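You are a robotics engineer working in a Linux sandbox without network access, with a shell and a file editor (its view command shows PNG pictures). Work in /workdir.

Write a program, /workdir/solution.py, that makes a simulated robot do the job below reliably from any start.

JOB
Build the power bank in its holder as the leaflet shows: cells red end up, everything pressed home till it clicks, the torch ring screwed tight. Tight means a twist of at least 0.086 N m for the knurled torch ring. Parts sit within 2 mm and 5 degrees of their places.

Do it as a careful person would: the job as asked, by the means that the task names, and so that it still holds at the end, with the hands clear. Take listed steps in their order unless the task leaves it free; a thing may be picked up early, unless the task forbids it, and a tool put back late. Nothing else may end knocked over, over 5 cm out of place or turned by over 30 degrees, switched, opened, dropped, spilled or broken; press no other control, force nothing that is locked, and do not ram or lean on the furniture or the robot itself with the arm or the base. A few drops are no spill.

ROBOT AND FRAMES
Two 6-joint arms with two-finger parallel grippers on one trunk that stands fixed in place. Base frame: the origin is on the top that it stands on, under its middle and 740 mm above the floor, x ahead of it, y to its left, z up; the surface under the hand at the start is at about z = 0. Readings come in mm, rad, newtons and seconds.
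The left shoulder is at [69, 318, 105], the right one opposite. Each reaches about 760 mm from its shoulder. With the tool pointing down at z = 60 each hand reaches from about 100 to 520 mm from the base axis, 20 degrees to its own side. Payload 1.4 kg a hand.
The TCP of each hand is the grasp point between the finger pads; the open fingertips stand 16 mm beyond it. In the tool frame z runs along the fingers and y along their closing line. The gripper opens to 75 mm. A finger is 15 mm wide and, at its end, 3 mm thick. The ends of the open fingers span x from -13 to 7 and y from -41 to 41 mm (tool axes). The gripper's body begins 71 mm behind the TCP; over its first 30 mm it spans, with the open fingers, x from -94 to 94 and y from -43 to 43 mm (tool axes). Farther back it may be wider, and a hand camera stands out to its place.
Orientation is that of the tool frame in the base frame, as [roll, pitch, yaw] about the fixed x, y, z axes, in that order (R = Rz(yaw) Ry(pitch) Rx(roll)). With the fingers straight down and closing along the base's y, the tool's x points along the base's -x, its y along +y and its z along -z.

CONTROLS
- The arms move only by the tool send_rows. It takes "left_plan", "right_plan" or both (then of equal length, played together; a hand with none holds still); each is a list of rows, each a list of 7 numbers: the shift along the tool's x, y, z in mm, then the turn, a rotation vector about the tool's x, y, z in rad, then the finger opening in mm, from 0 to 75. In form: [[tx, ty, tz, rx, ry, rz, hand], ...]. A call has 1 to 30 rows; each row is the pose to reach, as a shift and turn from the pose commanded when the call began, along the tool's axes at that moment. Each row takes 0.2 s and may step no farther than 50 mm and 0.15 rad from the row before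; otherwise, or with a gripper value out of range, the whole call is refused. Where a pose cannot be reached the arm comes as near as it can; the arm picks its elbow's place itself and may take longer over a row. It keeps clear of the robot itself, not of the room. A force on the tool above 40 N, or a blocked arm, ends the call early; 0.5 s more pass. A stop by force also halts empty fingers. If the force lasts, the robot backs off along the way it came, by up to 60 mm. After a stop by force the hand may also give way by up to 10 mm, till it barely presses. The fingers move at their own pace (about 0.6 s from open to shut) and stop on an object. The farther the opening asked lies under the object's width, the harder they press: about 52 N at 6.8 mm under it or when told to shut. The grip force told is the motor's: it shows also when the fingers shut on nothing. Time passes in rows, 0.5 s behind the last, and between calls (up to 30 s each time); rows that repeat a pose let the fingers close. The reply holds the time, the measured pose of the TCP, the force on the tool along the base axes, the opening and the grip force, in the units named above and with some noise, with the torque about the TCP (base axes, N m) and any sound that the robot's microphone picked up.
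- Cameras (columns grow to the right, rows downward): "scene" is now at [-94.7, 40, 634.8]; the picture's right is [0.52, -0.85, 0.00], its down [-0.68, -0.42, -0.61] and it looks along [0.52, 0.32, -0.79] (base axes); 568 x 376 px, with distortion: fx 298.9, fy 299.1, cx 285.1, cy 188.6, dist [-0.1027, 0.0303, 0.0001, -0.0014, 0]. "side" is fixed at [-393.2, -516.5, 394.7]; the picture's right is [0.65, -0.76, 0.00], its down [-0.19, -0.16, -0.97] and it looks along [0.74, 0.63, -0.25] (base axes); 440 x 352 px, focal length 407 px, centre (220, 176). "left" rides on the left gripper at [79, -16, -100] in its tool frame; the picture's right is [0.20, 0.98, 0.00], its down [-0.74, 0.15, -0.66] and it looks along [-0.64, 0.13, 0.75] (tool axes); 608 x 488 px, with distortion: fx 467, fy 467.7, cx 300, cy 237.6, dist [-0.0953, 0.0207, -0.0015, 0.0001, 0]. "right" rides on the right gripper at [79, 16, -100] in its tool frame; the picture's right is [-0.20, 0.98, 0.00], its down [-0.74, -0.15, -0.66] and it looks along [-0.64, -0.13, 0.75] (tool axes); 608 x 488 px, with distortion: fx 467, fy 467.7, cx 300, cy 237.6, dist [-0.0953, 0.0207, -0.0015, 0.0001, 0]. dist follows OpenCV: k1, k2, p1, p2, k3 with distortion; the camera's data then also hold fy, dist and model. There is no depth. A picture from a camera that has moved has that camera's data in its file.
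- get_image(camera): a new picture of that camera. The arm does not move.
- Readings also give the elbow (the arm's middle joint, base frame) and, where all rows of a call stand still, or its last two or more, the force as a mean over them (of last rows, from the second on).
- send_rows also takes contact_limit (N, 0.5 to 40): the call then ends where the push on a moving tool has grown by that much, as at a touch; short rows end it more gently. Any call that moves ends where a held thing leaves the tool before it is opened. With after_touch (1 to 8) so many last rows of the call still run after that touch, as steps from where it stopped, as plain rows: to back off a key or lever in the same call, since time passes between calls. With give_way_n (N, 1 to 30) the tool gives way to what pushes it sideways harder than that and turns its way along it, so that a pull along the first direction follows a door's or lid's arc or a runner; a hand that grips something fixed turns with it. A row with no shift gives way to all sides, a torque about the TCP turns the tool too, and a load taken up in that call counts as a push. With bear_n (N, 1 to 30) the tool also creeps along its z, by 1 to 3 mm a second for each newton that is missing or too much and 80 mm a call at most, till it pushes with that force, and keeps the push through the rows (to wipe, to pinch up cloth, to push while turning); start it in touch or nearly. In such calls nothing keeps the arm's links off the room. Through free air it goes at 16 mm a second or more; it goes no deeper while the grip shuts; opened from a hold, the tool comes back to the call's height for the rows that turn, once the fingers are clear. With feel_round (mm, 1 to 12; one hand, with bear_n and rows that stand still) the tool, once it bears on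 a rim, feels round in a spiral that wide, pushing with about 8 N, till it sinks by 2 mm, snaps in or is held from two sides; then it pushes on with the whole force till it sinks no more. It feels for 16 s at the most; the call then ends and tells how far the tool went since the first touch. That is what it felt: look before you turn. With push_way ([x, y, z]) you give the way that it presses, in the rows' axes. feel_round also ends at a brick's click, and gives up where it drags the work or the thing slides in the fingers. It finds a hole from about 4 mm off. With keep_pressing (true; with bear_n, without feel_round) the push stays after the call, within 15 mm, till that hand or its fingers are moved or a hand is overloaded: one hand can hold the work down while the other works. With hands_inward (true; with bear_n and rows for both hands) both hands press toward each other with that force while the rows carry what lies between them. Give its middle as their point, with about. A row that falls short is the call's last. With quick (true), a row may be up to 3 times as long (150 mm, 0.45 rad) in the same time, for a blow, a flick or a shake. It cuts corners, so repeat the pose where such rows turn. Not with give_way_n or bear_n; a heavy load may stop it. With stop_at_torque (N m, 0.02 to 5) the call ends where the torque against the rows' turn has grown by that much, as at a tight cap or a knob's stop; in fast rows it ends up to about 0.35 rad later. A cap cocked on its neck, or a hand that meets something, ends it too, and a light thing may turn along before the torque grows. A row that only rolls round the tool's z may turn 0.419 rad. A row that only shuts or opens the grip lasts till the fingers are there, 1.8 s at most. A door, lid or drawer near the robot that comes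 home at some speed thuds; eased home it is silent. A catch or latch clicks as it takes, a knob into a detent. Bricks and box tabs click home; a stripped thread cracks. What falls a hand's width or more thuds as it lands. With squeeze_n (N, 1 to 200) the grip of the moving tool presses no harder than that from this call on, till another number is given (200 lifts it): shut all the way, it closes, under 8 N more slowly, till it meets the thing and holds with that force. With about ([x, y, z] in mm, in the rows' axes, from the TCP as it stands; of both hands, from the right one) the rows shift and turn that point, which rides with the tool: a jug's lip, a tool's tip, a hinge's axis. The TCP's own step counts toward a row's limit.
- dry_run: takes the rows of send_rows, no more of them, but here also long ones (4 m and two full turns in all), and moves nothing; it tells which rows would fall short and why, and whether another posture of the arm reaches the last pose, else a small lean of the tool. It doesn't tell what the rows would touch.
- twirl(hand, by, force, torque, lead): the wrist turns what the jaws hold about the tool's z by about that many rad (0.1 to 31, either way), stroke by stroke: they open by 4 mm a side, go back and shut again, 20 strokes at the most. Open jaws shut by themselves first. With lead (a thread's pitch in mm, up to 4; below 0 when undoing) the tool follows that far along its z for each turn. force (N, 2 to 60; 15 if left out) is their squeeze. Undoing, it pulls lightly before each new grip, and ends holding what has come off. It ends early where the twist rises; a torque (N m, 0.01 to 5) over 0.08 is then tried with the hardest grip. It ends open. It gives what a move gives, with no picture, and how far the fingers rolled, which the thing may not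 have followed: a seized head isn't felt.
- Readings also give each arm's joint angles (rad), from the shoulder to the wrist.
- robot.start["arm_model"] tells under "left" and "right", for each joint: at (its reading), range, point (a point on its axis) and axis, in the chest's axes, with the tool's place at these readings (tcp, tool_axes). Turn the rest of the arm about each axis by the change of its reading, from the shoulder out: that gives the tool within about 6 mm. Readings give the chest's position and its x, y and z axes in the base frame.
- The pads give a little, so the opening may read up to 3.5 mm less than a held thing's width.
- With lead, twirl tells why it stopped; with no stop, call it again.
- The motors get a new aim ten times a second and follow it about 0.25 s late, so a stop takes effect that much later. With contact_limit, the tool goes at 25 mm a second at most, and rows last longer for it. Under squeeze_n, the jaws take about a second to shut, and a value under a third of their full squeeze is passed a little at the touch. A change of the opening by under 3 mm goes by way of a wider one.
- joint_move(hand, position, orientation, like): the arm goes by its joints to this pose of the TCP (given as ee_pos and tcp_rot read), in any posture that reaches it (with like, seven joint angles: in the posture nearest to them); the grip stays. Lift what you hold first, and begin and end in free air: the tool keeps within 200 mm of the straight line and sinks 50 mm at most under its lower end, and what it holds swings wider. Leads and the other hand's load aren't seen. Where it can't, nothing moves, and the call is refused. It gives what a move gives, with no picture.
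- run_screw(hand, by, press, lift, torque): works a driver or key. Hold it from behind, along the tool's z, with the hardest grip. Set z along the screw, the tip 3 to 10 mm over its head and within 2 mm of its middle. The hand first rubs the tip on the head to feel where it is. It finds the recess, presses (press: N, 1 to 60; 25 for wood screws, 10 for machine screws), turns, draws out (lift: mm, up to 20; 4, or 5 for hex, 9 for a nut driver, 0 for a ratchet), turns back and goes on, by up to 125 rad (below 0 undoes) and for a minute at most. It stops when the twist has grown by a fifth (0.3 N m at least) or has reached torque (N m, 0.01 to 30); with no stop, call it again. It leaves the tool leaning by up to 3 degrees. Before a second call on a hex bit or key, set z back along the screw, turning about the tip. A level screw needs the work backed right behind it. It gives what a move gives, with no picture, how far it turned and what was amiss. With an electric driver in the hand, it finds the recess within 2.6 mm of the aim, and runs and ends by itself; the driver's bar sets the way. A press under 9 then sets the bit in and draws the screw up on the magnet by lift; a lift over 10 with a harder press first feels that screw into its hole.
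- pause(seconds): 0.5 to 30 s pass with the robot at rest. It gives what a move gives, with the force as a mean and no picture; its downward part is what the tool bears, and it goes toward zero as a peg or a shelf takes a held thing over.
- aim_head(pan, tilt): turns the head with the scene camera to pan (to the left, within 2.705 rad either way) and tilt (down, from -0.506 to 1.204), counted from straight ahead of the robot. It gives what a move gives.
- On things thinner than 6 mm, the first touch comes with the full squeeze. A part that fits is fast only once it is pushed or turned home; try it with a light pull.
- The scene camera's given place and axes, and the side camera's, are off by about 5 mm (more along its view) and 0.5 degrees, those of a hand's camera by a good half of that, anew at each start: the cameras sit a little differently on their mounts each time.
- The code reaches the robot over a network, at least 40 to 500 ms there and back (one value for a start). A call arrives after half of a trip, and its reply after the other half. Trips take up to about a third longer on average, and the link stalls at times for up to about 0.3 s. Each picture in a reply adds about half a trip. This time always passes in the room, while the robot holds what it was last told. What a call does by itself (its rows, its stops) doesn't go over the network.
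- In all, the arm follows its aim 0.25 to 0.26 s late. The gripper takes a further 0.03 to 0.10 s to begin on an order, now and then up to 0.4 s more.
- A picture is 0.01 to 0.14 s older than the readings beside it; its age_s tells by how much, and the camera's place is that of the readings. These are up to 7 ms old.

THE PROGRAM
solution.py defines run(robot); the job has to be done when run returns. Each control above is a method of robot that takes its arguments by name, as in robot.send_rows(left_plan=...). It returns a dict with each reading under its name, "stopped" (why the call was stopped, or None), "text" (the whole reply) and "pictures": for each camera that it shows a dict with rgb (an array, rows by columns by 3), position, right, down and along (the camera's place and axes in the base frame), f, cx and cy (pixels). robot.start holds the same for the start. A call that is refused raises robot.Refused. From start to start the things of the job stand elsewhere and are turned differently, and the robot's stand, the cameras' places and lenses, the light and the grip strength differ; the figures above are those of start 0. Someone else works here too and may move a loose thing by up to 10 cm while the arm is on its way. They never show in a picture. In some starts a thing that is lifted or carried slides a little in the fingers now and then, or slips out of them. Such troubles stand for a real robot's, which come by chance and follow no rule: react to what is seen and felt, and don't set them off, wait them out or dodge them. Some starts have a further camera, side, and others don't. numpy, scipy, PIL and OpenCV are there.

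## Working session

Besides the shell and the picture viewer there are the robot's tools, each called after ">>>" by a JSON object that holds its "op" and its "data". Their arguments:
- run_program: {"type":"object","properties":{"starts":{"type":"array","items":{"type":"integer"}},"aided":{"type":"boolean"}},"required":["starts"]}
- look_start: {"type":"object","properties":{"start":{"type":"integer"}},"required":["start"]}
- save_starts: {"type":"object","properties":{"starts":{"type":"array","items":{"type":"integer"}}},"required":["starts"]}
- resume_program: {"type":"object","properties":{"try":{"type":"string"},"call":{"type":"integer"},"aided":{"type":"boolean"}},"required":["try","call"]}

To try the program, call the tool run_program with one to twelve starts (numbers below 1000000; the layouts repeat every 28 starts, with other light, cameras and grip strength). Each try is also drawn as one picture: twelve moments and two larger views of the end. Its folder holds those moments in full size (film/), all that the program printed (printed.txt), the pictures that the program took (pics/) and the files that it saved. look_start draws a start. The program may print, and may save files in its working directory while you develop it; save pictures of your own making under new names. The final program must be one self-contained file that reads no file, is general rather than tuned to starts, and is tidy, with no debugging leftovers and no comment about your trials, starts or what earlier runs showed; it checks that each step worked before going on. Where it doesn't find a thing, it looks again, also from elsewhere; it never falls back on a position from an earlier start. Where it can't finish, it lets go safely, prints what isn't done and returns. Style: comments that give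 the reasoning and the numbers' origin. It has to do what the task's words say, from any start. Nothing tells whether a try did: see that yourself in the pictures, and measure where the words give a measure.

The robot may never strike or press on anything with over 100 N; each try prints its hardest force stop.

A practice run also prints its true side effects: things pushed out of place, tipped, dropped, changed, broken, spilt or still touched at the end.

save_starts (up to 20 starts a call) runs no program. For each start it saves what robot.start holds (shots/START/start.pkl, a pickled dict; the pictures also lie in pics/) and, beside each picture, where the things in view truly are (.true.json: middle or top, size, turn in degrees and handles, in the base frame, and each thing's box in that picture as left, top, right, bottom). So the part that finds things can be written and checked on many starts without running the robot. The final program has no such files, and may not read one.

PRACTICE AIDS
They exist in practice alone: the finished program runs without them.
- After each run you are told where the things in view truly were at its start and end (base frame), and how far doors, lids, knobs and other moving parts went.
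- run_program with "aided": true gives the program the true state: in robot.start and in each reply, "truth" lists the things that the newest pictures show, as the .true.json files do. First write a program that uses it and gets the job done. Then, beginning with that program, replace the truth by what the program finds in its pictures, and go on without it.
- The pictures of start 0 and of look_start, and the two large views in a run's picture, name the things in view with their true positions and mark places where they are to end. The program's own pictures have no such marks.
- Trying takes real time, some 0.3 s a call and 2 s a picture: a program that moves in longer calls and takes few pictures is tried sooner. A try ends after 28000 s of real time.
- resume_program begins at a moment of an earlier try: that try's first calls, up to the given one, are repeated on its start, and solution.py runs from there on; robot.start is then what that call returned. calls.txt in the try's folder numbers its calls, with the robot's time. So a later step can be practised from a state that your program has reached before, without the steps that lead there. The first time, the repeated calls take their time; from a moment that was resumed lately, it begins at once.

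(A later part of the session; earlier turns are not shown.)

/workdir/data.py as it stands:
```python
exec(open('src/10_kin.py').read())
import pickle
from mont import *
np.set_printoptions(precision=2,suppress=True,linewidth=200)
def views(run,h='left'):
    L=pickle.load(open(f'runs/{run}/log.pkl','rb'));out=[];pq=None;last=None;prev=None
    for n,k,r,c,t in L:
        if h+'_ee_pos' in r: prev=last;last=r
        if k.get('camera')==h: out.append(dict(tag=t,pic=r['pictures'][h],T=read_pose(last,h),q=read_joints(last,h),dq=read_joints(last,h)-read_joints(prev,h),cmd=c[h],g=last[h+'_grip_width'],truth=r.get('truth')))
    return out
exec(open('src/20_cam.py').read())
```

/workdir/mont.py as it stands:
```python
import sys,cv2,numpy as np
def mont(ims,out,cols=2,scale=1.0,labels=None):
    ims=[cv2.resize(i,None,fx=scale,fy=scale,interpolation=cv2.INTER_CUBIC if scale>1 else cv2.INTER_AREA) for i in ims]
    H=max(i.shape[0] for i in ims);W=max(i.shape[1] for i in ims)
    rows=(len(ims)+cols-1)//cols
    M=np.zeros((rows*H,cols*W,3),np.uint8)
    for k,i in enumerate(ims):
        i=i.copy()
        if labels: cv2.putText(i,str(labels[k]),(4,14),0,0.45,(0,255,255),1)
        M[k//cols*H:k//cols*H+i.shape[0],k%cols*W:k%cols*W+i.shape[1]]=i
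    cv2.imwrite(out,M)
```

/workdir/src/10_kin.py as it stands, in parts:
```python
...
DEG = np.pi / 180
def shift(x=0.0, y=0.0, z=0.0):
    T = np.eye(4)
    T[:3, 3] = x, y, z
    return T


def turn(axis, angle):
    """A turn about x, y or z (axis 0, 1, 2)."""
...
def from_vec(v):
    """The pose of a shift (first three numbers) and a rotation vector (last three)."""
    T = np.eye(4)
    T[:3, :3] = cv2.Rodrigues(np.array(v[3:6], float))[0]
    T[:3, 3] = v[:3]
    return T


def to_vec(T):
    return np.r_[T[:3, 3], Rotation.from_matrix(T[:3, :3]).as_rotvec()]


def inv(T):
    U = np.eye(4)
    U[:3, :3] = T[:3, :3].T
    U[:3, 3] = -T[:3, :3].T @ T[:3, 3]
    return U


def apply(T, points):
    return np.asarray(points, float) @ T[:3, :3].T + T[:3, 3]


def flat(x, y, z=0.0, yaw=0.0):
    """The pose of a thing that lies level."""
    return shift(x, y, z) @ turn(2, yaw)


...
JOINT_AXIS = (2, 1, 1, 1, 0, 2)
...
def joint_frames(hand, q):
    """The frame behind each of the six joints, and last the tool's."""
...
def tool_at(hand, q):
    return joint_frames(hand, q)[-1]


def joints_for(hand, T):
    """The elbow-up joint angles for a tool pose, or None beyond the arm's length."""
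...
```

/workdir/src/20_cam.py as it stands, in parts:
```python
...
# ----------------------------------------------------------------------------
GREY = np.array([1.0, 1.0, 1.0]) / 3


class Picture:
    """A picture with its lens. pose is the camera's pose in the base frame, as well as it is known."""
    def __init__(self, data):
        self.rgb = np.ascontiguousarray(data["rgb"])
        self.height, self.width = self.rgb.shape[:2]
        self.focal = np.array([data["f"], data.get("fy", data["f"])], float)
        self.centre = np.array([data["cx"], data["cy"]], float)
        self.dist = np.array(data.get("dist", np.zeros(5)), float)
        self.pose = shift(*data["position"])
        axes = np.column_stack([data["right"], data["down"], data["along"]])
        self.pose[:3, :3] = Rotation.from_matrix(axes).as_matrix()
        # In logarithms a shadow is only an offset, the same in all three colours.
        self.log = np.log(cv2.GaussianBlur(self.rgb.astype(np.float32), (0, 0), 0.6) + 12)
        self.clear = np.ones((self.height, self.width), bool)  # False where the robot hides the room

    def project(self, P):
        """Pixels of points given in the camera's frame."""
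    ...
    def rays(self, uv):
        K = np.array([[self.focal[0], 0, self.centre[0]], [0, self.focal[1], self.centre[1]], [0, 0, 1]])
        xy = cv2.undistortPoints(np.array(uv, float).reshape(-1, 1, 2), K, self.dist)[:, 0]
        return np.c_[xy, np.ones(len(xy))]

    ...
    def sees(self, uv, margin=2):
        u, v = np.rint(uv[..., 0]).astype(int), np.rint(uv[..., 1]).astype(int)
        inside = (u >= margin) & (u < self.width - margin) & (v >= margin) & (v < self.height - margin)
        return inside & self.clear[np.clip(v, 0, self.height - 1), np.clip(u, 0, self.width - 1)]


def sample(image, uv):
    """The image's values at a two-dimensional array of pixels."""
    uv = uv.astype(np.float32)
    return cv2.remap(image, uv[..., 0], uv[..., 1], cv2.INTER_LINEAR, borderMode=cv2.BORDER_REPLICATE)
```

View /workdir/v/a.png

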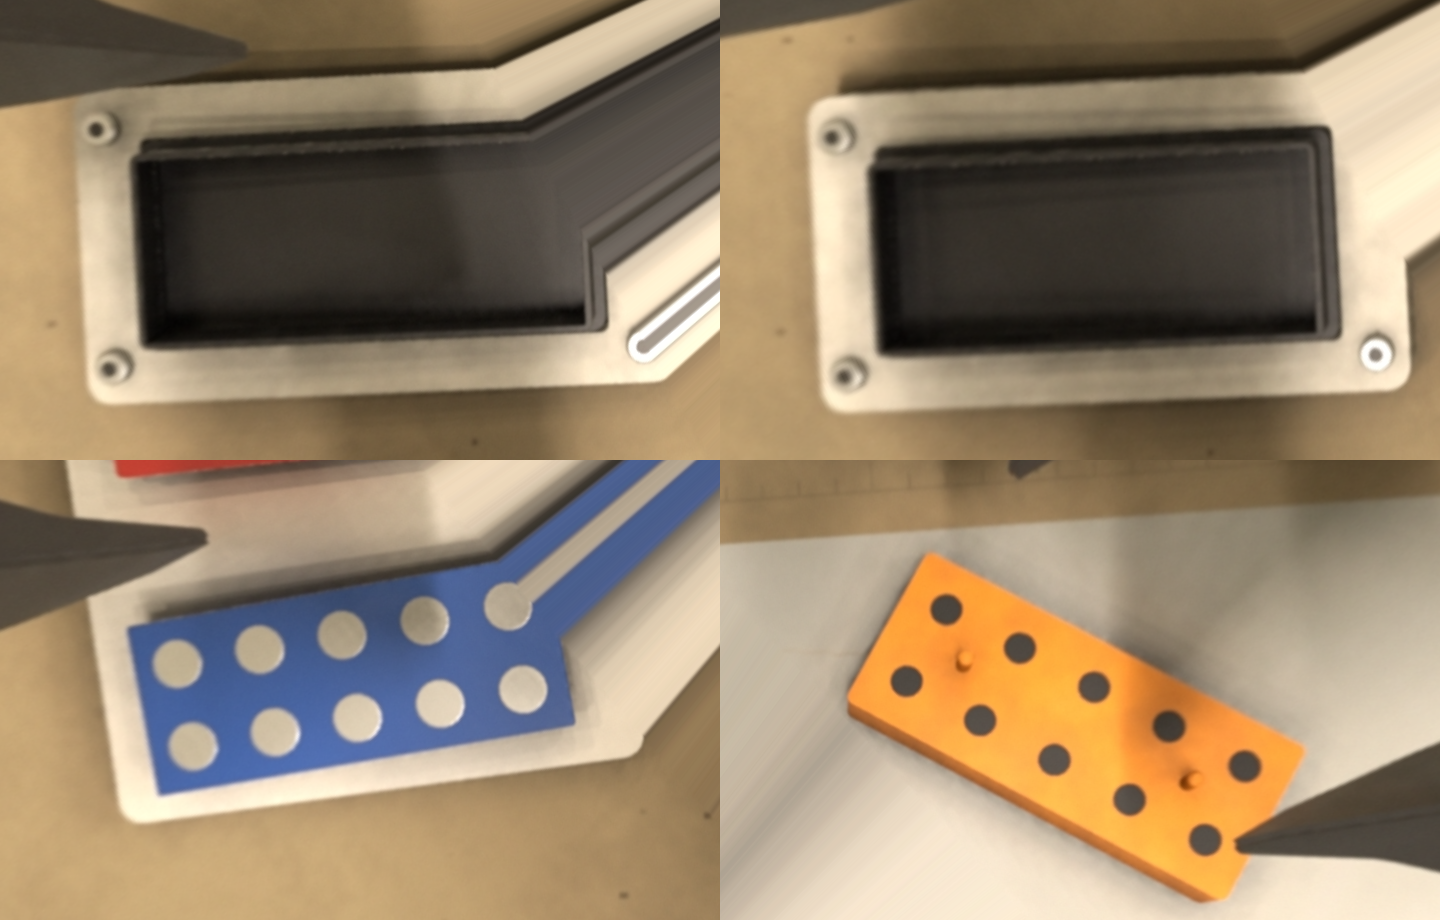

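```bash
cd /workdir; cat >> src/20_cam.py <<'E'

# An edge is an array with a row for each point on it: the point (3), the edge's way (3), a way that leads
# from its inner side to its outer (3), and weights (3) that sum the logarithms of red, green and blue
# to a value that falls by 1 or more from the inner side to the outer. Zero weights take any contrast.
def line(a, b, out, colour, count):
    a, b = np.array(a, float), np.array(b, float)
    points = a + (np.arange(count)[:, None] + 0.5) / count * (b - a)
    return np.c_[points, np.tile(np.r_[(b - a) / np.linalg.norm(b - a), out, colour], (count, 1))]


def circle(x, y, z, radius, colour, count, middle=0.0, span=2 * np.pi):
    a = middle + span * ((np.arange(count) + 0.5) / count - 0.5)
    c, s, o = np.cos(a), np.sin(a), np.zeros(count)
    return np.c_[x + radius * c, y + radius * s, z + o, -s, c, o, c, s, o, np.tile(colour, (count, 1))]


def sides(length, width, corner):
    """A rectangle's four sides without the rounded corners: ends, outward way and a count of points."""
    for out, half, across, count in (((1, 0), length / 2, width / 2, 12), ((-1, 0), length / 2, width / 2, 12),
                                     ((0, 1), width / 2, length / 2, 24), ((0, -1), width / 2, length / 2, 24)):
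        out = np.array(out, float)
        along = np.array([-out[1], out[0]]) * (across - corner)
        yield out * half - along, out * half + along, out, count


def box_outline(eye, length, width, low, high, corner, colour):
    """The outline of a box as the eye sees it: the foot of the near sides and the top of the far ones."""
    edges = []
    for a, b, out, count in sides(length, width, corner):
        z = low if (eye[:2] - a) @ out > 0 else high
        if z is not None:
            edges.append(line((*a, z), (*b, z), (*out, 0), colour, count))
    return edges


def hidden(eye, points, low, high):
    """Which points the box from corner low to corner high hides from the eye."""
    d = points - eye
    d = np.where(abs(d) < 1e-9, 1e-9, d)
    a, b = (np.array(low) - eye) / d, (np.array(high) - eye) / d
    enter, leave = np.minimum(a, b).max(-1), np.maximum(a, b).min(-1)
    return (enter < leave) & (enter < 1) & (leave > 0)


def find_edges(picture, edges, T, reach):
    """Looks across each edge point, reach pixels either way. T takes the points to the camera's frame.

    Gives the points that were found, the picture's normal at each, the place along it where the
    edge lies, and the number of points in sight."""
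    P = apply(T, edges[:, :3])
    uv = picture.project(P)
    way = picture.project(P + 0.2 * edges[:, 3:6] @ T[:3, :3].T) - uv
    out = picture.project(P + 0.2 * edges[:, 6:9] @ T[:3, :3].T) - uv
    normal = np.c_[-way[:, 1], way[:, 0]] / (np.linalg.norm(way, axis=1, keepdims=True) + 1e-9)
    normal *= np.where((normal * out).sum(1) < 0, -1, 1)[:, None]
    seen = picture.sees(uv, 4) & (P[:, 2] > 30)
    edges, uv, normal = edges[seen], uv[seen], normal[seen]
    if not len(edges):
        return edges[:, :3], normal, np.zeros(0), 0
    steps = np.arange(-np.ceil(reach) - 2, np.ceil(reach) + 2.1, 0.5)
    across = uv[:, None] + steps[:, None] * normal[:, None]
    rgb = sample(picture.smooth, across)
    # The place of an edge comes from the plain values, as the lens blurs those evenly; its kind from the logarithms.
    slope = np.linalg.norm(rgb[:, 2:] - rgb[:, :-2], axis=2)
    before, here, after = slope[:, 2:-4], slope[:, 3:-3], slope[:, 4:-2]
    log = np.log(rgb + 12)
    fall = log[:, :-8] - log[:, 8:]
    score = np.where(edges[:, 9:].any(1)[:, None], (fall * edges[:, None, 9:]).sum(2), 3 * np.linalg.norm(fall, axis=2))
    at = steps[4:-4] + 0.25 * (after - before) / np.maximum(2 * here - before - after, 1e-3)
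    good = (here >= before) & (here > after) & (here > 2) & (score > 0.3) & picture.sees(across[:, 4:-4])
    merit = np.where(good, np.minimum(score, 1.2) * here ** 0.25 * (1 - 0.5 * (steps[4:-4] / (reach + 1)) ** 2), 0)
    best = merit.argmax(1)
    found = good.any(1)
    place = (uv * normal).sum(1) + at[np.arange(len(at)), best]
    return edges[found, :3], normal[found], place[found], len(edges)


class Fit:
    """A thing's pose in the camera's frame, as its edges in one picture give it.

    shape(eye) lists the edges; prior is the inverse covariance of the guess, in the thing's axes.
    info is the same for what the picture alone tells, share the part of the edge points in sight that fit."""

    def __init__(self, picture, shape, guess, prior, reaches=(8, 5, 3, 2), start=None):
        T = guess if start is None else start
        self.share, self.count, self.info, self.pull = 0.0, 0, np.zeros((6, 6)), np.zeros(6)
        for reach in reaches:
            points, normal, place, in_sight = find_edges(picture, shape(inv(T)[:3, 3]), T, reach)
            if len(points) < 6:
                self.share, self.count = 0.0, 0
                break
            for width in (reach, 0.7 * reach, 0.5 * reach, 0.5 * reach):
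                P = apply(T, points)
                uv = picture.project(P)
                miss = place - (uv * normal).sum(1)
                # What a millimetre along each of the thing's axes does to the point, across its edge.
                slope = np.stack([((picture.project(P + 0.01 * T[:3, k]) - uv) * normal).sum(1) * 100
                                  for k in range(3)], 1)
                J = np.c_[slope, np.cross(points, slope)]
                weight = np.clip(1 - (miss / (width + 0.3)) ** 2, 0, 1) ** 2 / EDGE_NOISE ** 2
                self.info, self.pull = (J.T * weight) @ J, J.T @ (weight * miss)
                step = np.linalg.solve(self.info + prior, self.pull + prior @ to_vec(inv(T) @ guess))
                self.pull = self.pull - self.info @ step
                T = T @ from_vec(step)
            fits = abs(miss) < 0.9
            self.count, self.share = int(fits.sum()), fits.sum() / in_sight
            self.points, self.normal, self.place = points[fits], normal[fits], place[fits]
        self.pose = T


def spread(*sigmas):
    """The inverse covariance for these standard deviations: three in mm, three in degrees."""
    return np.diag(1 / (np.array(sigmas) * [1, 1, 1, DEG, DEG, DEG]) ** 2)

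E
python3 - <<'E'
s=open('/workdir/src/20_cam.py').read()
s=s.replace('''        # In logarithms a shadow is only an offset, the same in all three colours.
        self.log = np.log(cv2.GaussianBlur(self.rgb.astype(np.float32), (0, 0), 0.6) + 12)
''','''        self.smooth = cv2.GaussianBlur(self.rgb.astype(np.float32), (0, 0), 0.7)
''').replace("GREY = np.array([1.0, 1.0, 1.0]) / 3\n","EDGE_NOISE = 0.6  # px; three times an edge point's scatter, as neighbouring points err alike\n")
open('/workdir/src/20_cam.py','w').write(s)
E
cat > shapes_dev.py <<'E'
from data import *
from scipy.optimize import least_squares
BRIGHT=np.ones(3)/3; ANY=np.zeros(3)
BLUE=np.array([-1.,0,1]);RED=np.array([1.,-1,0]);GREEN=np.array([-.7,1,-.3])
GRID=[(21.*i,10.5*j) for i in range(-2,3) for j in(-1,1)]
def holder(eye,p=(144,80,116.6,53.6,66,31,2,1.8,112,49,5,12)):
    L,W,l,w,sx,sy,sz,sr,rl,rw,rz,h=p
    E=box_outline(eye,L,W,None,0,6,2*BRIGHT+BLUE)
    E+=box_outline(eye,l,w,0,None,4,-BRIGHT)
    for a,b,out,n in sides(rl,rw,3):
        if (a-eye[:2])@out>0.62*eye[2]: E.append(line((*a,rz),(*b,rz),(*out,0),-BRIGHT,n))
    for a,b,out,n in sides(l,w,4):
        if 0<(a-eye[:2])@out<0.3*eye[2]: E.append(line((*a,0),(*b,0),(*out,0),-BRIGHT,n))
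    E+=[circle(i*sx,j*sy,sz,sr,-2*BRIGHT,10) for i in(-1,1) for j in(-1,1)]
    return np.vstack(E)
def blue(eye,p=(107,44,6,2)):
    return np.vstack(box_outline(eye,p[0],p[1],-p[3],0,2,1.5*BLUE)+[circle(x,y,0,p[2],-1.5*BLUE,12) for x,y in GRID])
def orange(eye,p=(107,44,4,8)):
    return np.vstack(box_outline(eye,p[0],p[1],-p[3],0,3,3*RED)+[circle(x,y,0,p[2],BLUE,12) for x,y in GRID])
def draw(p,shape,T,fit=None,sc=2):
    im=cv2.resize(p.rgb[:,:,::-1],None,fx=sc,fy=sc,interpolation=cv2.INTER_CUBIC)
    uv=p.project(apply(T,shape(inv(T)[:3,3])[:,:3]))
    for u in uv: cv2.circle(im,tuple(np.rint(((u+.5)*sc-.5)*16).astype(int).tolist()),16,(255,0,255),-1,cv2.LINE_AA,4)
    if fit is not None and fit.count:
        for u in p.project(apply(T,fit.points)): cv2.circle(im,tuple(np.rint(((u+.5)*sc-.5)*16).astype(int).tolist()),16,(0,255,255),-1,cv2.LINE_AA,4)
    lo=np.clip(uv.min(0)-15,0,[p.width-10,p.height-10])*sc;hi=np.clip(uv.max(0)+15,10,[p.width,p.height])*sc
    return im[int(lo[1]):int(hi[1]),int(lo[0]):int(hi[0])][::-1,::-1]
def brute(p,shape,O,R=16,st=8):
    best=None
    for dx in np.arange(-R,R+1,st):
      for dy in np.arange(-R,R+1,st):
        f=Fit(p,shape,inv(p.pose)@O@shift(dx,dy),spread(10,10,8,3,3,4),(14,8,5,3,2))
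        if best is None or f.count>best.count:best=f
    return best
def shapefit(pics,fits,shape,p0,fixed=(),it=3,sig=3):
    p=np.array(p0,float);Ts=[f.pose for f in fits]
    for _ in range(it):
        A=np.eye(len(p))/sig**2;b=(np.array(p0)-p)/sig**2;fits=[];rs=[]
        for k in fixed:A[k,k]=1e9;b[k]=0
        for i,pic in enumerate(pics):
            f=Fit(pic,lambda e:shape(e,p),Ts[i],spread(30,30,30,10,10,10),(5,3) if _<it-1 else (3,2));T=Ts[i]=f.pose;fits.append(f)
            eye=inv(T)[:3,3];E=shape(eye,p)
            pts,nrm,place,n=find_edges(pic,E,T,4 if _<it-1 else 2)
            idx=[np.argmin(np.linalg.norm(E[:,:3]-x,axis=1)) for x in pts]
            fun=lambda pp,v:(pic.project(apply(T@from_vec(v),shape(eye,pp)[idx,:3]))*nrm).sum(1)
            try:
              r0=fun(p,np.zeros(6));m=place-r0
              Jp=np.stack([(fun(p+1e-4*e,np.zeros(6))-r0)/1e-4 for e in np.eye(len(p))],1);Jv=np.stack([(fun(p,1e-5*e)-r0)/1e-5 for e in np.eye(6)],1)
            except Exception as e: print(e);continue
            w=1/(1+(m/(1.5 if _<it-2 else 0.5))**2)/.09
            Hvv=np.linalg.inv((Jv.T*w)@Jv+1e-6*np.eye(6));Hpv=(Jp.T*w)@Jv
            A+=(Jp.T*w)@Jp-Hpv@Hvv@Hpv.T;b+=Jp.T@(w*m)-Hpv@Hvv@(Jv.T@(w*m));rs+=list(m)
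        p+=np.linalg.solve(A,b)
    print(shape.__name__,p,'+-',np.sqrt(np.diag(np.linalg.inv(A))),'mad',np.median(np.abs(rs)).round(2),'share',np.array([f.share for f in fits]))
    return p,fits
E
cat > t1.py <<'E'
from shapes_dev import *
ims=[];out={}
for run,H in(('004_start0',flat(320,330,12,-88*DEG)),('004_start2',flat(318,332,12,-88*DEG))):
    V=views(run);tr={}
    for v in V:
        for t in v['truth']: tr[t['name']]=t
    res=[]
    for tag,shape,O in [('holder',holder,H)]+[(n,s,flat(*tr[n]['centre'][:2],z,tr[n]['yaw']*DEG)) for n,s,z in(('blue contact plate',blue,14),('orange cell spacer',orange,8))]:
        vs=[v for v in V if v['tag']==tag];pics=[Picture(v['pic']) for v in vs]
        fits=[brute(p,shape,O) for p in pics]
        p,fits=shapefit(pics,fits,shape,shape.__defaults__[0],it=6)
        fits=[brute(q,lambda e:shape(e,p),O) for q in pics]
        p,fits=shapefit(pics,fits,shape,p,it=4)
        if tag=='holder':ims+=[draw(pics[i],lambda e:shape(e,p),fits[i].pose,fits[i],1.5) for i in(9,16)]
        for v,pi,f in zip(vs,pics,fits): res.append(dict(tag=tag,q=v['q'],dq=v['dq'],T=v['T'],C=pi.pose,M=f.pose,info=f.info,O=O,cmd=v['cmd'],share=f.share))
    out[run]=res
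pickle.dump(out,open('cal1.pkl','wb'))
mont(ims,'v/a.png',2)
E
time python3 t1.py
```

```text
holder [148.1   79.09 115.18  53.06  66.12  29.59   2.57   1.75 109.73  47.58   6.14  12.  ] +- [1.76 0.94 1.37 0.63 0.79 0.35 0.04 0.02 1.31 0.59 0.14 3.  ] mad 0.1 share [0.98 0.44 0.97 0.99 0.89 0.91 0.96 0.96 0.96 0.92 0.96 0.88 1.   0.99 0.41 0.86 1.   1.   0.98 0.99]
holder [148.09  79.08 115.18  53.06  66.12  29.6    2.57   1.75 109.74  47.59   6.14  12.  ] +- [1.76 0.94 1.37 0.63 0.79 0.35 0.04 0.02 1.31 0.59 0.14 3.  ] mad 0.1 share [0.99 1.   0.99 0.99 0.89 0.91 0.96 0.96 0.96 0.93 0.96 0.88 1.   1.   0.95 0.86 1.   1.   0.98 0.99]
blue [106.07  43.1    6.06   1.86] +- [0.05 0.04 0.01 0.07] mad 0.15 share [0.97 0.98 1.   0.99]
blue [106.07  43.1    6.06   1.84] +- [0.05 0.04 0.01 0.07] mad 0.15 share [0.98 0.98 1.   1.  ]
orange [106.8   44.07   3.94   9.55] +- [0.04 0.03 0.01 0.09] mad 0.14 share [1.   0.99 0.97 0.99 0.93 1.  ]
orange [106.82  44.06   3.93   9.58] +- [0.04 0.03 0.01 0.09] mad 0.13 share [1.   0.99 0.97 0.99 0.92 1.  ]
holder [147.93  79.1  115.18  53.19  66.08  29.61   2.54   1.81 109.87  47.68   6.19  12.  ] +- [1.76 0.94 1.37 0.63 0.78 0.35 0.04 0.02 1.31 0.59 0.13 3.  ] mad 0.09 share [0.98 1.   0.99 0.99 0.98 0.95 0.96 0.95 0.96 0.92 0.94 0.87 1.   0.99 0.65 0.87 1.   1.   1.   0.99]
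holder [147.93  79.1  115.19  53.18  66.07  29.61   2.54   1.82 109.87  47.68   6.18  12.  ] +- [1.76 0.94 1.37 0.63 0.79 0.35 0.04 0.02 1.31 0.59 0.13 3.  ] mad 0.1 share [0.99 1.   0.99 0.99 0.98 0.95 0.96 0.95 0.96 0.92 0.94 0.87 1.   0.99 0.67 0.87 1.   1.   1.   0.99]
blue [106.13  43.21   6.02   1.61] +- [0.04 0.04 0.01 0.07] mad 0.14 share [0.99 0.97 0.99 0.96 0.96 1.  ]
blue [106.13  43.21   6.02   1.58] +- [0.04 0.04 0.01 0.07] mad 0.14 share [0.99 0.96 0.99 0.95 0.96 1.  ]
orange [106.9   43.99   4.03   9.74] +- [0.05 0.03 0.01 0.07] mad 0.09 share [0.94 0.92 0.98 0.95 0.86 0.9 ]
orange [106.91  43.99   4.03   9.77] +- [0.05 0.03 0.01 0.07] mad 0.09 share [0.94 0.92 0.98 0.94 0.86 0.9 ]
real	0m54.090s
user	0m53.578s
sys	0m0.239s
```

View /workdir/v/a.png

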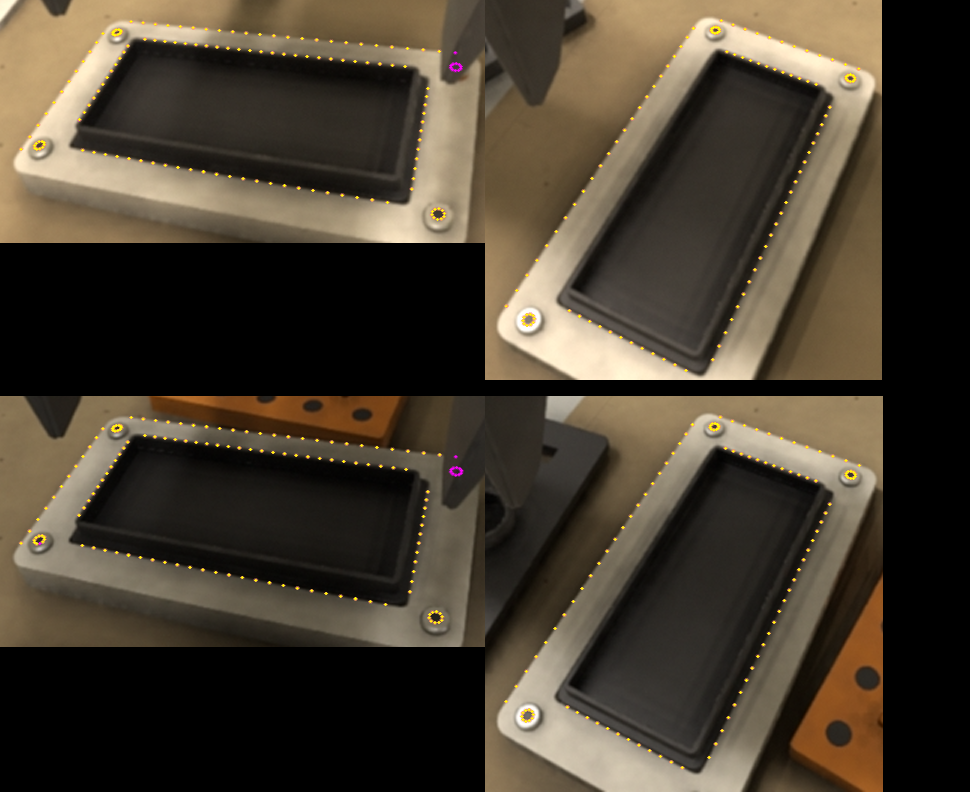

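```bash
cd /workdir; cat > t2.py <<'E'
from shapes_dev import *
D=pickle.load(open('cal1.pkl','rb'))
X0=shift(79,-16,-100);a=np.array([-.6428,.1335,.7543]);r=np.array([.2033,.979,0]);X0[:3,:3]=Rotation.from_matrix(np.c_[r,np.cross(a,r),a]).as_matrix()
def grav(q):
    F=joint_frames('left',q);ms=[(1,1.5,(0,0,132)),(2,1.0,(125,0,55)),(3,.45,(0,0,-50)),(4,.4,(0,0,0)),(5,.8,(0,0,-70))]
    tau=np.zeros(6)
    for k,m,c in ms:
        P=apply(F[k],c)
        for j in range(k+1): tau[j]+=np.cross(P-F[j][:3,3],[0,0,-9.81e-3*m])@F[j][:3,JOINT_AXIS[j]]
    return tau
for run,R in D.items():
    R=[d for d in R if d['share']>0.8]
    Xn=from_vec(np.mean([to_vec(inv(X0)@inv(tool_at('left',d['q']))@d['C']) for d in R],0));Xn=X0@Xn
    print(np.std([to_vec(inv(X0)@inv(tool_at('left',d['q']))@d['C']) for d in R],0)*[1,1,1,57,57,57],np.std([to_vec(inv(X0)@inv(d['T'])@d['C']) for d in R],0)*[1,1,1,57,57,57])
    for d in R: d['tau']=grav(d['q']);d['qc']=joints_for('left',d['C']@inv(Xn));d['lag']=joints_for('left',d['cmd'])-d['qc']
    tags=['holder','blue contact plate','orange cell spacer']
    def test(names,src='qc',show=False):
        G={'X':[3,3,3,.02,.02,.02],'off':[.05]*6,'obj':[20,20,5,.2]+[.4,.4,.3,.005]+[.4,.4,3,.005],'s':[.03],'flex':[.001,.01,.01,.1,.1,.1],'lash':[.02]*6,'glash':[.02]*6,'tool':[5,5,5,.1,.1,.1],'gain':[.05]*6,'base':[5,5,5,.03,.03,.03],'lag':[1]*6,'sin':[.03]*12,'len':[3]*5}
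        names=['X','off','obj','s']+names;sg=np.concatenate([G[n] for n in names])
        def un(x):
            o={n:np.zeros(len(G[n])) for n in G};i=0
            for n in names:o[n]=(x*sg)[i:i+len(G[n])];i+=len(G[n])
            return o
        def err(x):
            o=un(x);E=[]
            for d in R:
                q=d[src];q=q+o['off']+o['flex']*d['tau']+o['lash']*np.sign(d['dq'])+o['glash']*np.tanh(d['tau']/.03)+o['gain']*q+o['lag']*d['lag']+o['sin'][:6]*np.sin(q)+o['sin'][6:]*(np.cos(q)-1)
                C=shift(60,300,60)@from_vec(o['base'])@shift(-60,-300,-60)@tool_at('left',q)@from_vec(o['tool'])@X0@from_vec(o['X']);k=tags.index(d['tag'])
                M=d['M'].copy()
                if k==0:M[:3,3]*=1+o['s'][0]
                O=d['O']@flat(*o['obj'][4*k:4*k+4])
                e=to_vec(inv(O)@C@M);B=(turn(2,-q[0])@O)[:3,:3];E.append(np.r_[B@e[:3],B@e[3:]/DEG])
            return np.array(E)
        s=least_squares(lambda x:np.r_[(err(x)/[.4,.4,.4,.15,.15,.15]).ravel(),x],np.zeros(len(sg)),max_nfev=6)
        print(names[4:],src,'rms',err(s.x).std(0),round(s.cost))
        if show:
            for n,v in un(s.x).items():
                if n in names: print('   ',n,v*np.where(np.array(G[n])<.25,57.3,1) if n not in('s','gain') else v*100)
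        return err(s.x)
    print(run)
    test([],show=True);test([],'q')
    for n in('flex','lash','glash','tool','gain','base','lag','sin'):test([n])
    test(['flex','lash','glash','tool','gain','base'],show=True)
E
time python3 t2.py
```

```text
[0.41 0.52 0.41 0.07 0.08 0.07] [0.45 0.49 0.38 0.06 0.06 0.05]
004_start0
[] qc rms [0.63 0.65 0.22 0.5  0.27 0.13] 371
    X [-0.38  3.81 -1.11 -0.22 -0.14  0.35]
    off [-1.04 -0.28  1.09 -1.02  1.67 -1.81]
    obj [-1.74 -5.28 -2.07 -2.06 -2.02  1.52  0.36 -0.13 -0.23  3.48  1.81 -0.23]
    s [1.47]
[] q rms [0.62 0.66 0.29 0.48 0.28 0.12] 349
['flex'] qc rms [0.47 0.61 0.25 0.5  0.21 0.13] 310
['lash'] qc rms [0.54 0.36 0.2  0.5  0.24 0.05] 308
['glash'] qc rms [0.57 0.62 0.2  0.5  0.24 0.13] 337
['tool'] qc rms [0.63 0.65 0.22 0.5  0.27 0.13] 370
['gain'] qc rms [0.55 0.58 0.32 0.5  0.21 0.13] 296
['base'] qc rms [0.47 0.57 0.26 0.17 0.18 0.12] 112
['lag'] qc rms [0.56 0.63 0.23 0.47 0.27 0.11] 333
['sin'] qc rms [0.47 0.58 0.33 0.49 0.14 0.12] 260
['flex', 'lash', 'glash', 'tool', 'gain', 'base'] qc rms [0.28 0.28 0.18 0.13 0.09 0.05] 40
    X [ 0.1   0.83  0.02 -0.27 -0.02  0.06]
    off [-0.5   0.59  0.16 -0.56  1.85 -0.61]
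    obj [ 0.03 -4.66  0.39 -2.02  0.1  -0.18 -0.04  0.01  0.21 -0.05  3.03 -0.36]
    s [1.27]
    flex [-0.   -0.08  0.17  0.6   2.14 -0.  ]
    lash [-0.13 -0.01 -0.   -0.09 -0.03 -0.03]
    glash [-0.    0.09  0.03 -0.   -0.14  0.  ]
    tool [-1.7   0.57 -1.46 -0.05  0.07  1.86]
    gain [ 0.33  1.84 -0.17  1.01 -0.13  0.02]
    base [ 2.6  -3.93  1.2  -0.24 -1.   -0.18]
[0.38 0.33 0.27 0.05 0.08 0.06] [0.45 0.3  0.27 0.05 0.07 0.06]
004_start2
[] qc rms [0.69 0.89 0.51 0.15 0.29 0.14] 328
    X [ 0.36  2.22 -0.09 -0.04 -0.05  0.18]
    off [-0.4   0.31  0.63  0.84 -0.85 -2.02]
    obj [ 3.67 -7.97 -2.01 -2.39 -1.68 -1.66 -0.01 -0.87  2.94 -3.54  0.63 -0.56]
    s [2.]
[] q rms [0.84 0.92 0.59 0.15 0.33 0.16] 405
['flex'] qc rms [0.54 0.84 0.39 0.17 0.24 0.14] 252
['lash'] qc rms [0.51 0.44 0.49 0.15 0.3  0.06] 208
['glash'] qc rms [0.58 0.84 0.56 0.16 0.28 0.14] 302
['tool'] qc rms [0.68 0.89 0.51 0.15 0.29 0.14] 328
['gain'] qc rms [0.42 0.68 0.45 0.15 0.31 0.15] 218
['base'] qc rms [0.5  0.72 0.29 0.16 0.22 0.13] 151
['lag'] qc rms [0.51 0.56 0.46 0.15 0.31 0.11] 229
['sin'] qc rms [0.44 0.7  0.47 0.15 0.27 0.14] 200
['flex', 'lash', 'glash', 'tool', 'gain', 'base'] qc rms [0.32 0.25 0.24 0.12 0.14 0.06] 52
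    X [ 0.29  0.45  0.35 -0.15  0.05  0.05]
    off [ 0.2  -0.02 -0.83  1.4  -0.51 -0.69]
    obj [ 1.73 -2.84  1.07 -1.9   0.   -0.15 -0.03 -0.37 -0.07  0.08  2.41 -0.02]
    s [1.28]
    flex [-0.   -0.    0.31  0.13 -0.65 -0.  ]
    lash [-0.16 -0.03 -0.   -0.06 -0.04 -0.08]
    glash [ 0.   -0.   -0.13 -0.    0.16  0.  ]
    tool [-1.43  1.06 -0.08  0.06  0.05  1.67]
    gain [-0.03  0.72 -0.46 -0.81 -0.43  0.04]
    base [ 8.97 -1.91 -0.48 -0.2  -0.5   0.07]
real	0m22.863s
user	0m23.923s
sys	0m0.060s
```

```bash
cd /workdir; cat >> mont.py <<'E'
def grid(im,x0,y0,x1,y1,sc,step=20,gamma=1.0):
    c=(255*(im[y0:y1,x0:x1]/255.)**gamma).astype(np.uint8)
    c=cv2.resize(c,None,fx=sc,fy=sc,interpolation=cv2.INTER_CUBIC)
    for x in range((x0+step-1)//step*step,x1,step):
        cv2.putText(c,str(x),(int((x-x0+.5)*sc)-10,10),0,0.33,(0,0,255),1)
        for y in range((y0+step-1)//step*step,y1,step):
            cv2.circle(c,(int((x-x0+.5)*sc),int((y-y0+.5)*sc)),1,(0,255,0),-1)
    for y in range((y0+step-1)//step*step,y1,step): cv2.putText(c,str(y),(0,int((y-y0+.5)*sc)+3),0,0.33,(0,0,255),1)
    return c
E
python3 -c "
from data import *
V=views('004_start0')
a=V[33]['pic']['rgb'][:,:,::-1]
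cv2.imwrite('v/a.png',grid(a,0,110,608,488,2.6,20,0.6))"
```

```text
(no output)
```

View /workdir/v/a.png

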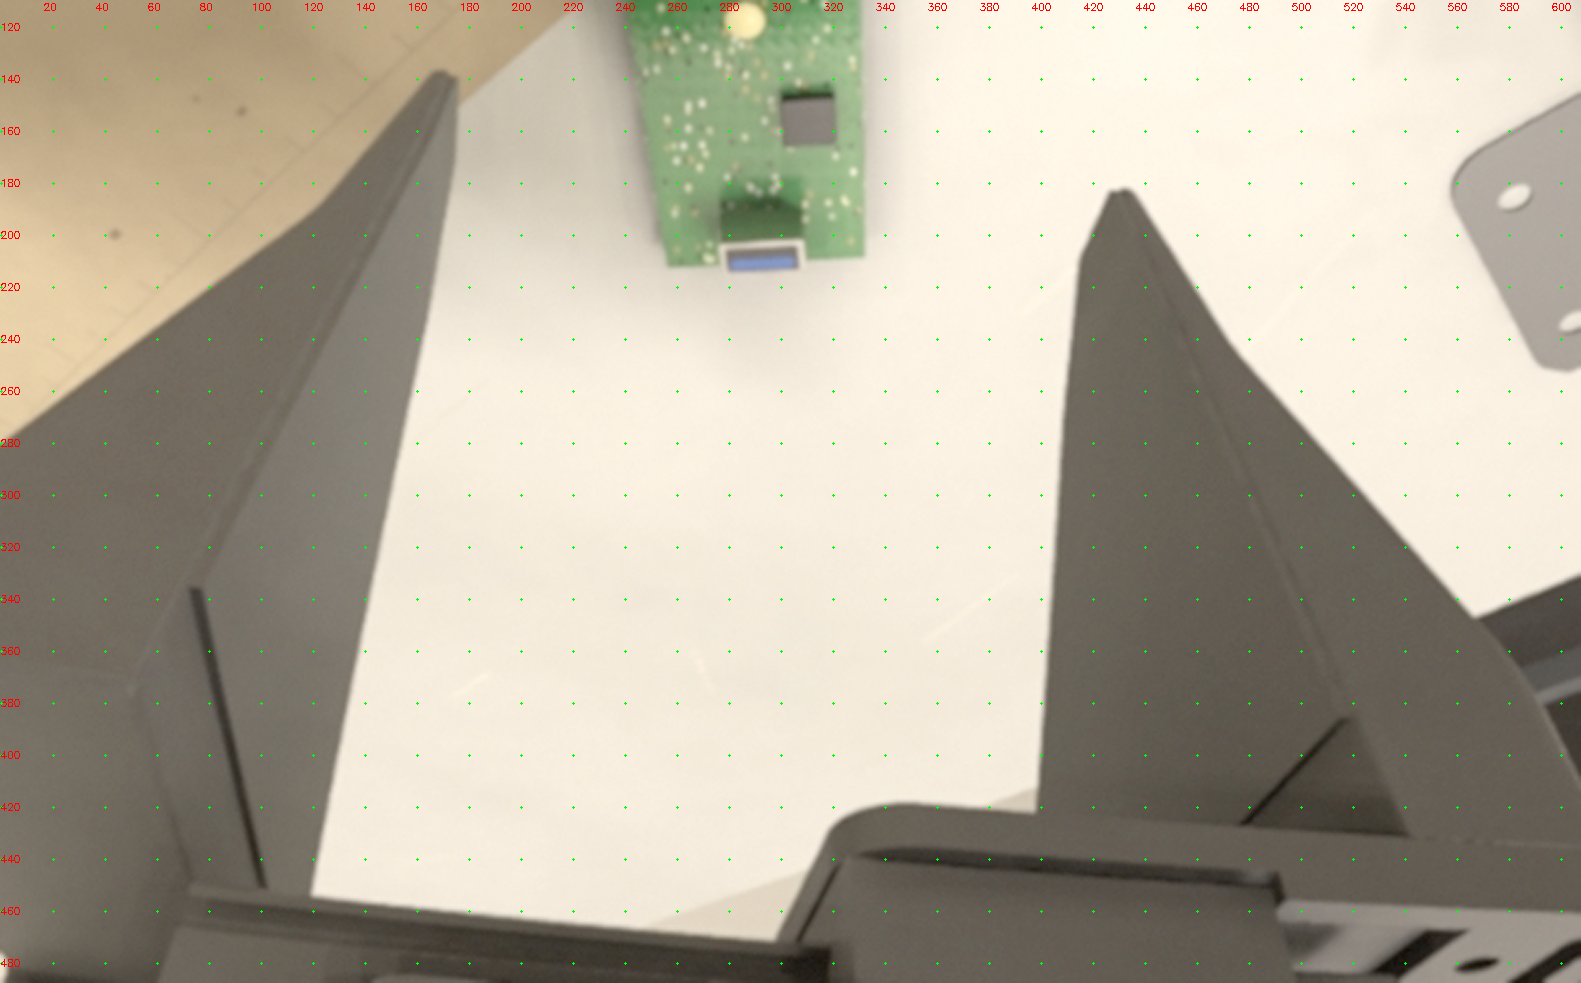

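```bash
cd /workdir; cat > t3.py <<'E'
from shapes_dev import *
def XN(h):
    s=1 if h=='left' else -1
    X=shift(78.6,-16.3*s,-100);a=np.array([-.6428,.1335*s,.7543]);r=np.array([.2033*s,.979,0]);X[:3,:3]=Rotation.from_matrix(np.c_[r,np.cross(a,r),a]).as_matrix();return X
V0=views('004_start0');V2=views('004_start2')
p=Picture(V0[33]['pic']);X=XN('left')@shift(0,1,0)
def tri(a,b):
    f=lambda v:(p.project(apply(inv(X),[[v[0],-37.5-v[1],v[2]],[v[0],37.5+v[1],v[2]]]))-[a,b]).ravel()
    s=least_squares(f,[0,0,10]);return s.x
A,B,C,E_=tri((175,139),(426,183)),tri((166,137),(435,182)),tri((121,190),(474,244)),tri((175,170),(415,209))
def ony(uv,y):
    d=X[:3,:3]@p.rays(uv)[0];return X[:3,3]+d*(y-X[1,3])/d[1]
def onz(uv,z):
    d=X[:3,:3]@p.rays(uv)[0];return X[:3,3]+d*(z-X[2,3])/d[2]
F=ony((398,422),37.5+2)-[0,37.5,0]
def lin(z):
    P=onz((566,347),z)*[1,-1,1];u=p.project(apply(inv(X),P));return np.cross(np.r_[u-[121,190],0],[-121,89,0])[2]
z=least_squares(lambda v:lin(v[0]),[-30]).x[0];D=onz((566,347),z)-[0,37.5,0]
G=onz((350,418),-50)-[0,37.5,0];H=onz((318,430),-51)-[0,37.5,0];I=onz((300,467),-58)-[0,37.5,0]
p0=np.r_[A,B,C,D,E_,F,G,H,I];print(p0.reshape(-1,3))
def fingers(eye,p,g):
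    A,B,C,D,E,F,G,H,I=np.reshape(p,(-1,3))+[0,g/2,0];out=[]
    def seg(a,b,o,n,s=1,cut=0.06):
        a,b=a+(b-a)*cut,b-(b-a)*cut;m=np.array([1,s,1]);out.append(line(a*m,b*m,np.array(o)*m,-2*BRIGHT,n))
    for s in(1,-1):
        seg(A,B,(1,0,1),3,s,0.2);seg(B,C,(0,1,0),12,s);seg(C,D,(0,1,0),16,s);seg(A,E,(0,-1,0),8,s,.12);seg(E,F,(0,-1,0),24,s)
    seg(G,G+[0,6,0],(0,0,1),10);seg(H,I,(0,-1,0),10)
    return np.vstack(out)
groups=[]
for s in range(28):
    st=pickle.load(open(f'shots/{s}/start.pkl','rb'))
    for h in('left','right'):groups.append((h,[(Picture(st['pictures'][h]),75)]))
for V in(V0,V2):groups.append(('left',[(Picture(v['pic']),g) for v,g in zip(V[20:25]+V[32:35],(75,55,44,30,18,75,75,75))]))
pr=spread(2,2,2,.4,.4,.4)
Ts=[inv(XN(h)) for h,_ in groups];P=p0.copy()
for it,reach in enumerate((16,12,8,6,5,4,3,3,2,2,2)):
    Aa=np.eye(len(P))/3**2;b=(p0-P)/3**2*(it<6);rs=[];sh=[]
    for i,(h,pics) in enumerate(groups):
        T=Ts[i];JP=[];JV=[];M=[]
        for pic,g in pics:
            E=fingers(0,P,g);pts,nrm,place,n=find_edges(pic,E,T,reach)
            idx=[np.argmin(np.linalg.norm(E[:,:3]-x,axis=1)) for x in pts]
            fun=lambda pp,v:(pic.project(apply(from_vec(v)@T,fingers(0,pp,g)[idx,:3]))*nrm).sum(1)
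            r0=fun(P,np.zeros(6));M.append(place-r0)
            JP.append(np.stack([(fun(P+1e-4*e,np.zeros(6))-r0)/1e-4 for e in np.eye(len(P))],1));JV.append(np.stack([(fun(P,1e-5*e)-r0)/1e-5 for e in np.eye(6)],1))
        m,Jp,Jv=np.concatenate(M),np.vstack(JP),np.vstack(JV);e0=-to_vec(T@XN(h));dv=np.zeros(6)
        for k in range(4):
            w=1/(1+((m-Jv@dv)/(reach/(1+k)))**2)**2/.09;Hvv=np.linalg.inv((Jv.T*w)@Jv+pr);gv=Jv.T@(w*m)+pr@e0;dv=Hvv@gv
        Hpv=(Jp.T*w)@Jv;Aa+=(Jp.T*w)@Jp-Hpv@Hvv@Hpv.T;b+=Jp.T@(w*m)-Hpv@dv;rs+=list(m-Jv@dv);Ts[i]=from_vec(dv)@T;sh.append((abs(m-Jv@dv)<.7).sum()/len(pics))
    if it>0:P+=np.linalg.solve(Aa,b)
    print(reach,np.median(np.abs(rs)).round(2),end='; ')
print(P.reshape(-1,3),np.array(sh).round())
E=np.array([to_vec(inv(XN(h))@inv(T)) for (h,_),T in zip(groups,Ts)])*[1,1,1,57.3,57.3,57.3]
print(E[0:56:2].mean(0),E[0:56:2].std(0),E[1:56:2].mean(0),E[1:56:2].std(0),E[[0,56,4,57]],np.sqrt(np.diag(Hvv))*[1,1,1,57,57,57],sep='\n')
mont([draw(groups[i][1][k][0],lambda e:fingers(e,P,groups[i][1][k][1]),Ts[i],None,1.3) for i,k in((56,3),(5,0))],'v/a.png',2)
E
time python3 t3.py
```

```text
[[  7.26   0.09  16.32]
 [  8.12   2.47  15.73]
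 [  8.09   7.2  -11.24]
 [ 10.66  18.04 -43.77]
 [ -1.29  -0.76  13.79]
 [-45.37   2.   -33.32]
 [-15.   -23.03 -50.  ]
 [-19.98 -29.18 -51.  ]
 [-24.19 -32.46 -58.  ]]
16 0.81; 12 0.66; 8 0.29; 6 0.22; 5 0.18; 4 0.16; 3 0.15; 3 0.14; 2 0.13; 2 0.13; 2 0.12; [[  4.47   0.28  16.67]
 [  6.02   2.63  16.13]
 [  6.04   7.55 -11.57]
 [  6.26  20.37 -42.71]
 [ -7.74  -0.41  13.38]
 [-47.35   2.01 -31.54]
 [ 14.21 -23.09 -67.8 ]
 [-18.95 -30.23 -53.17]
 [-26.06 -30.94 -54.53]] [128. 104. 121. 122. 121. 101.  98.  96. 112.  98. 115.  97. 127. 110.  95.  96.  90. 102. 121. 107. 114.  95.  94. 101.  94.  61. 116.  72. 104. 100. 121.  85.  96. 111. 116.  75. 119. 109.  96.
  97. 126.  84. 113.  86. 123.  84. 129. 113. 120.  83. 112.  60. 116. 126. 128. 108. 115. 107.]
[-0.03  0.17 -0.5  -0.06  0.08 -0.02]
[2.12 1.51 2.97 0.21 0.38 0.2 ]
[ 0.2  -0.33  0.42  0.07  0.16 -0.  ]
[2.4  1.58 3.54 0.41 0.72 0.24]
[[-0.39  2.65  0.15 -0.13 -0.12  0.35]
 [-0.22  2.61  0.22 -0.11 -0.18  0.36]
 [ 0.15  0.75  1.27 -0.04  0.09 -0.02]
 [ 0.28  0.91  0.87  0.02  0.05  0.01]]
[0.04 0.03 0.01 0.02 0.01 0.01]
real	0m15.493s
user	0m15.014s
sys	0m0.567s
```

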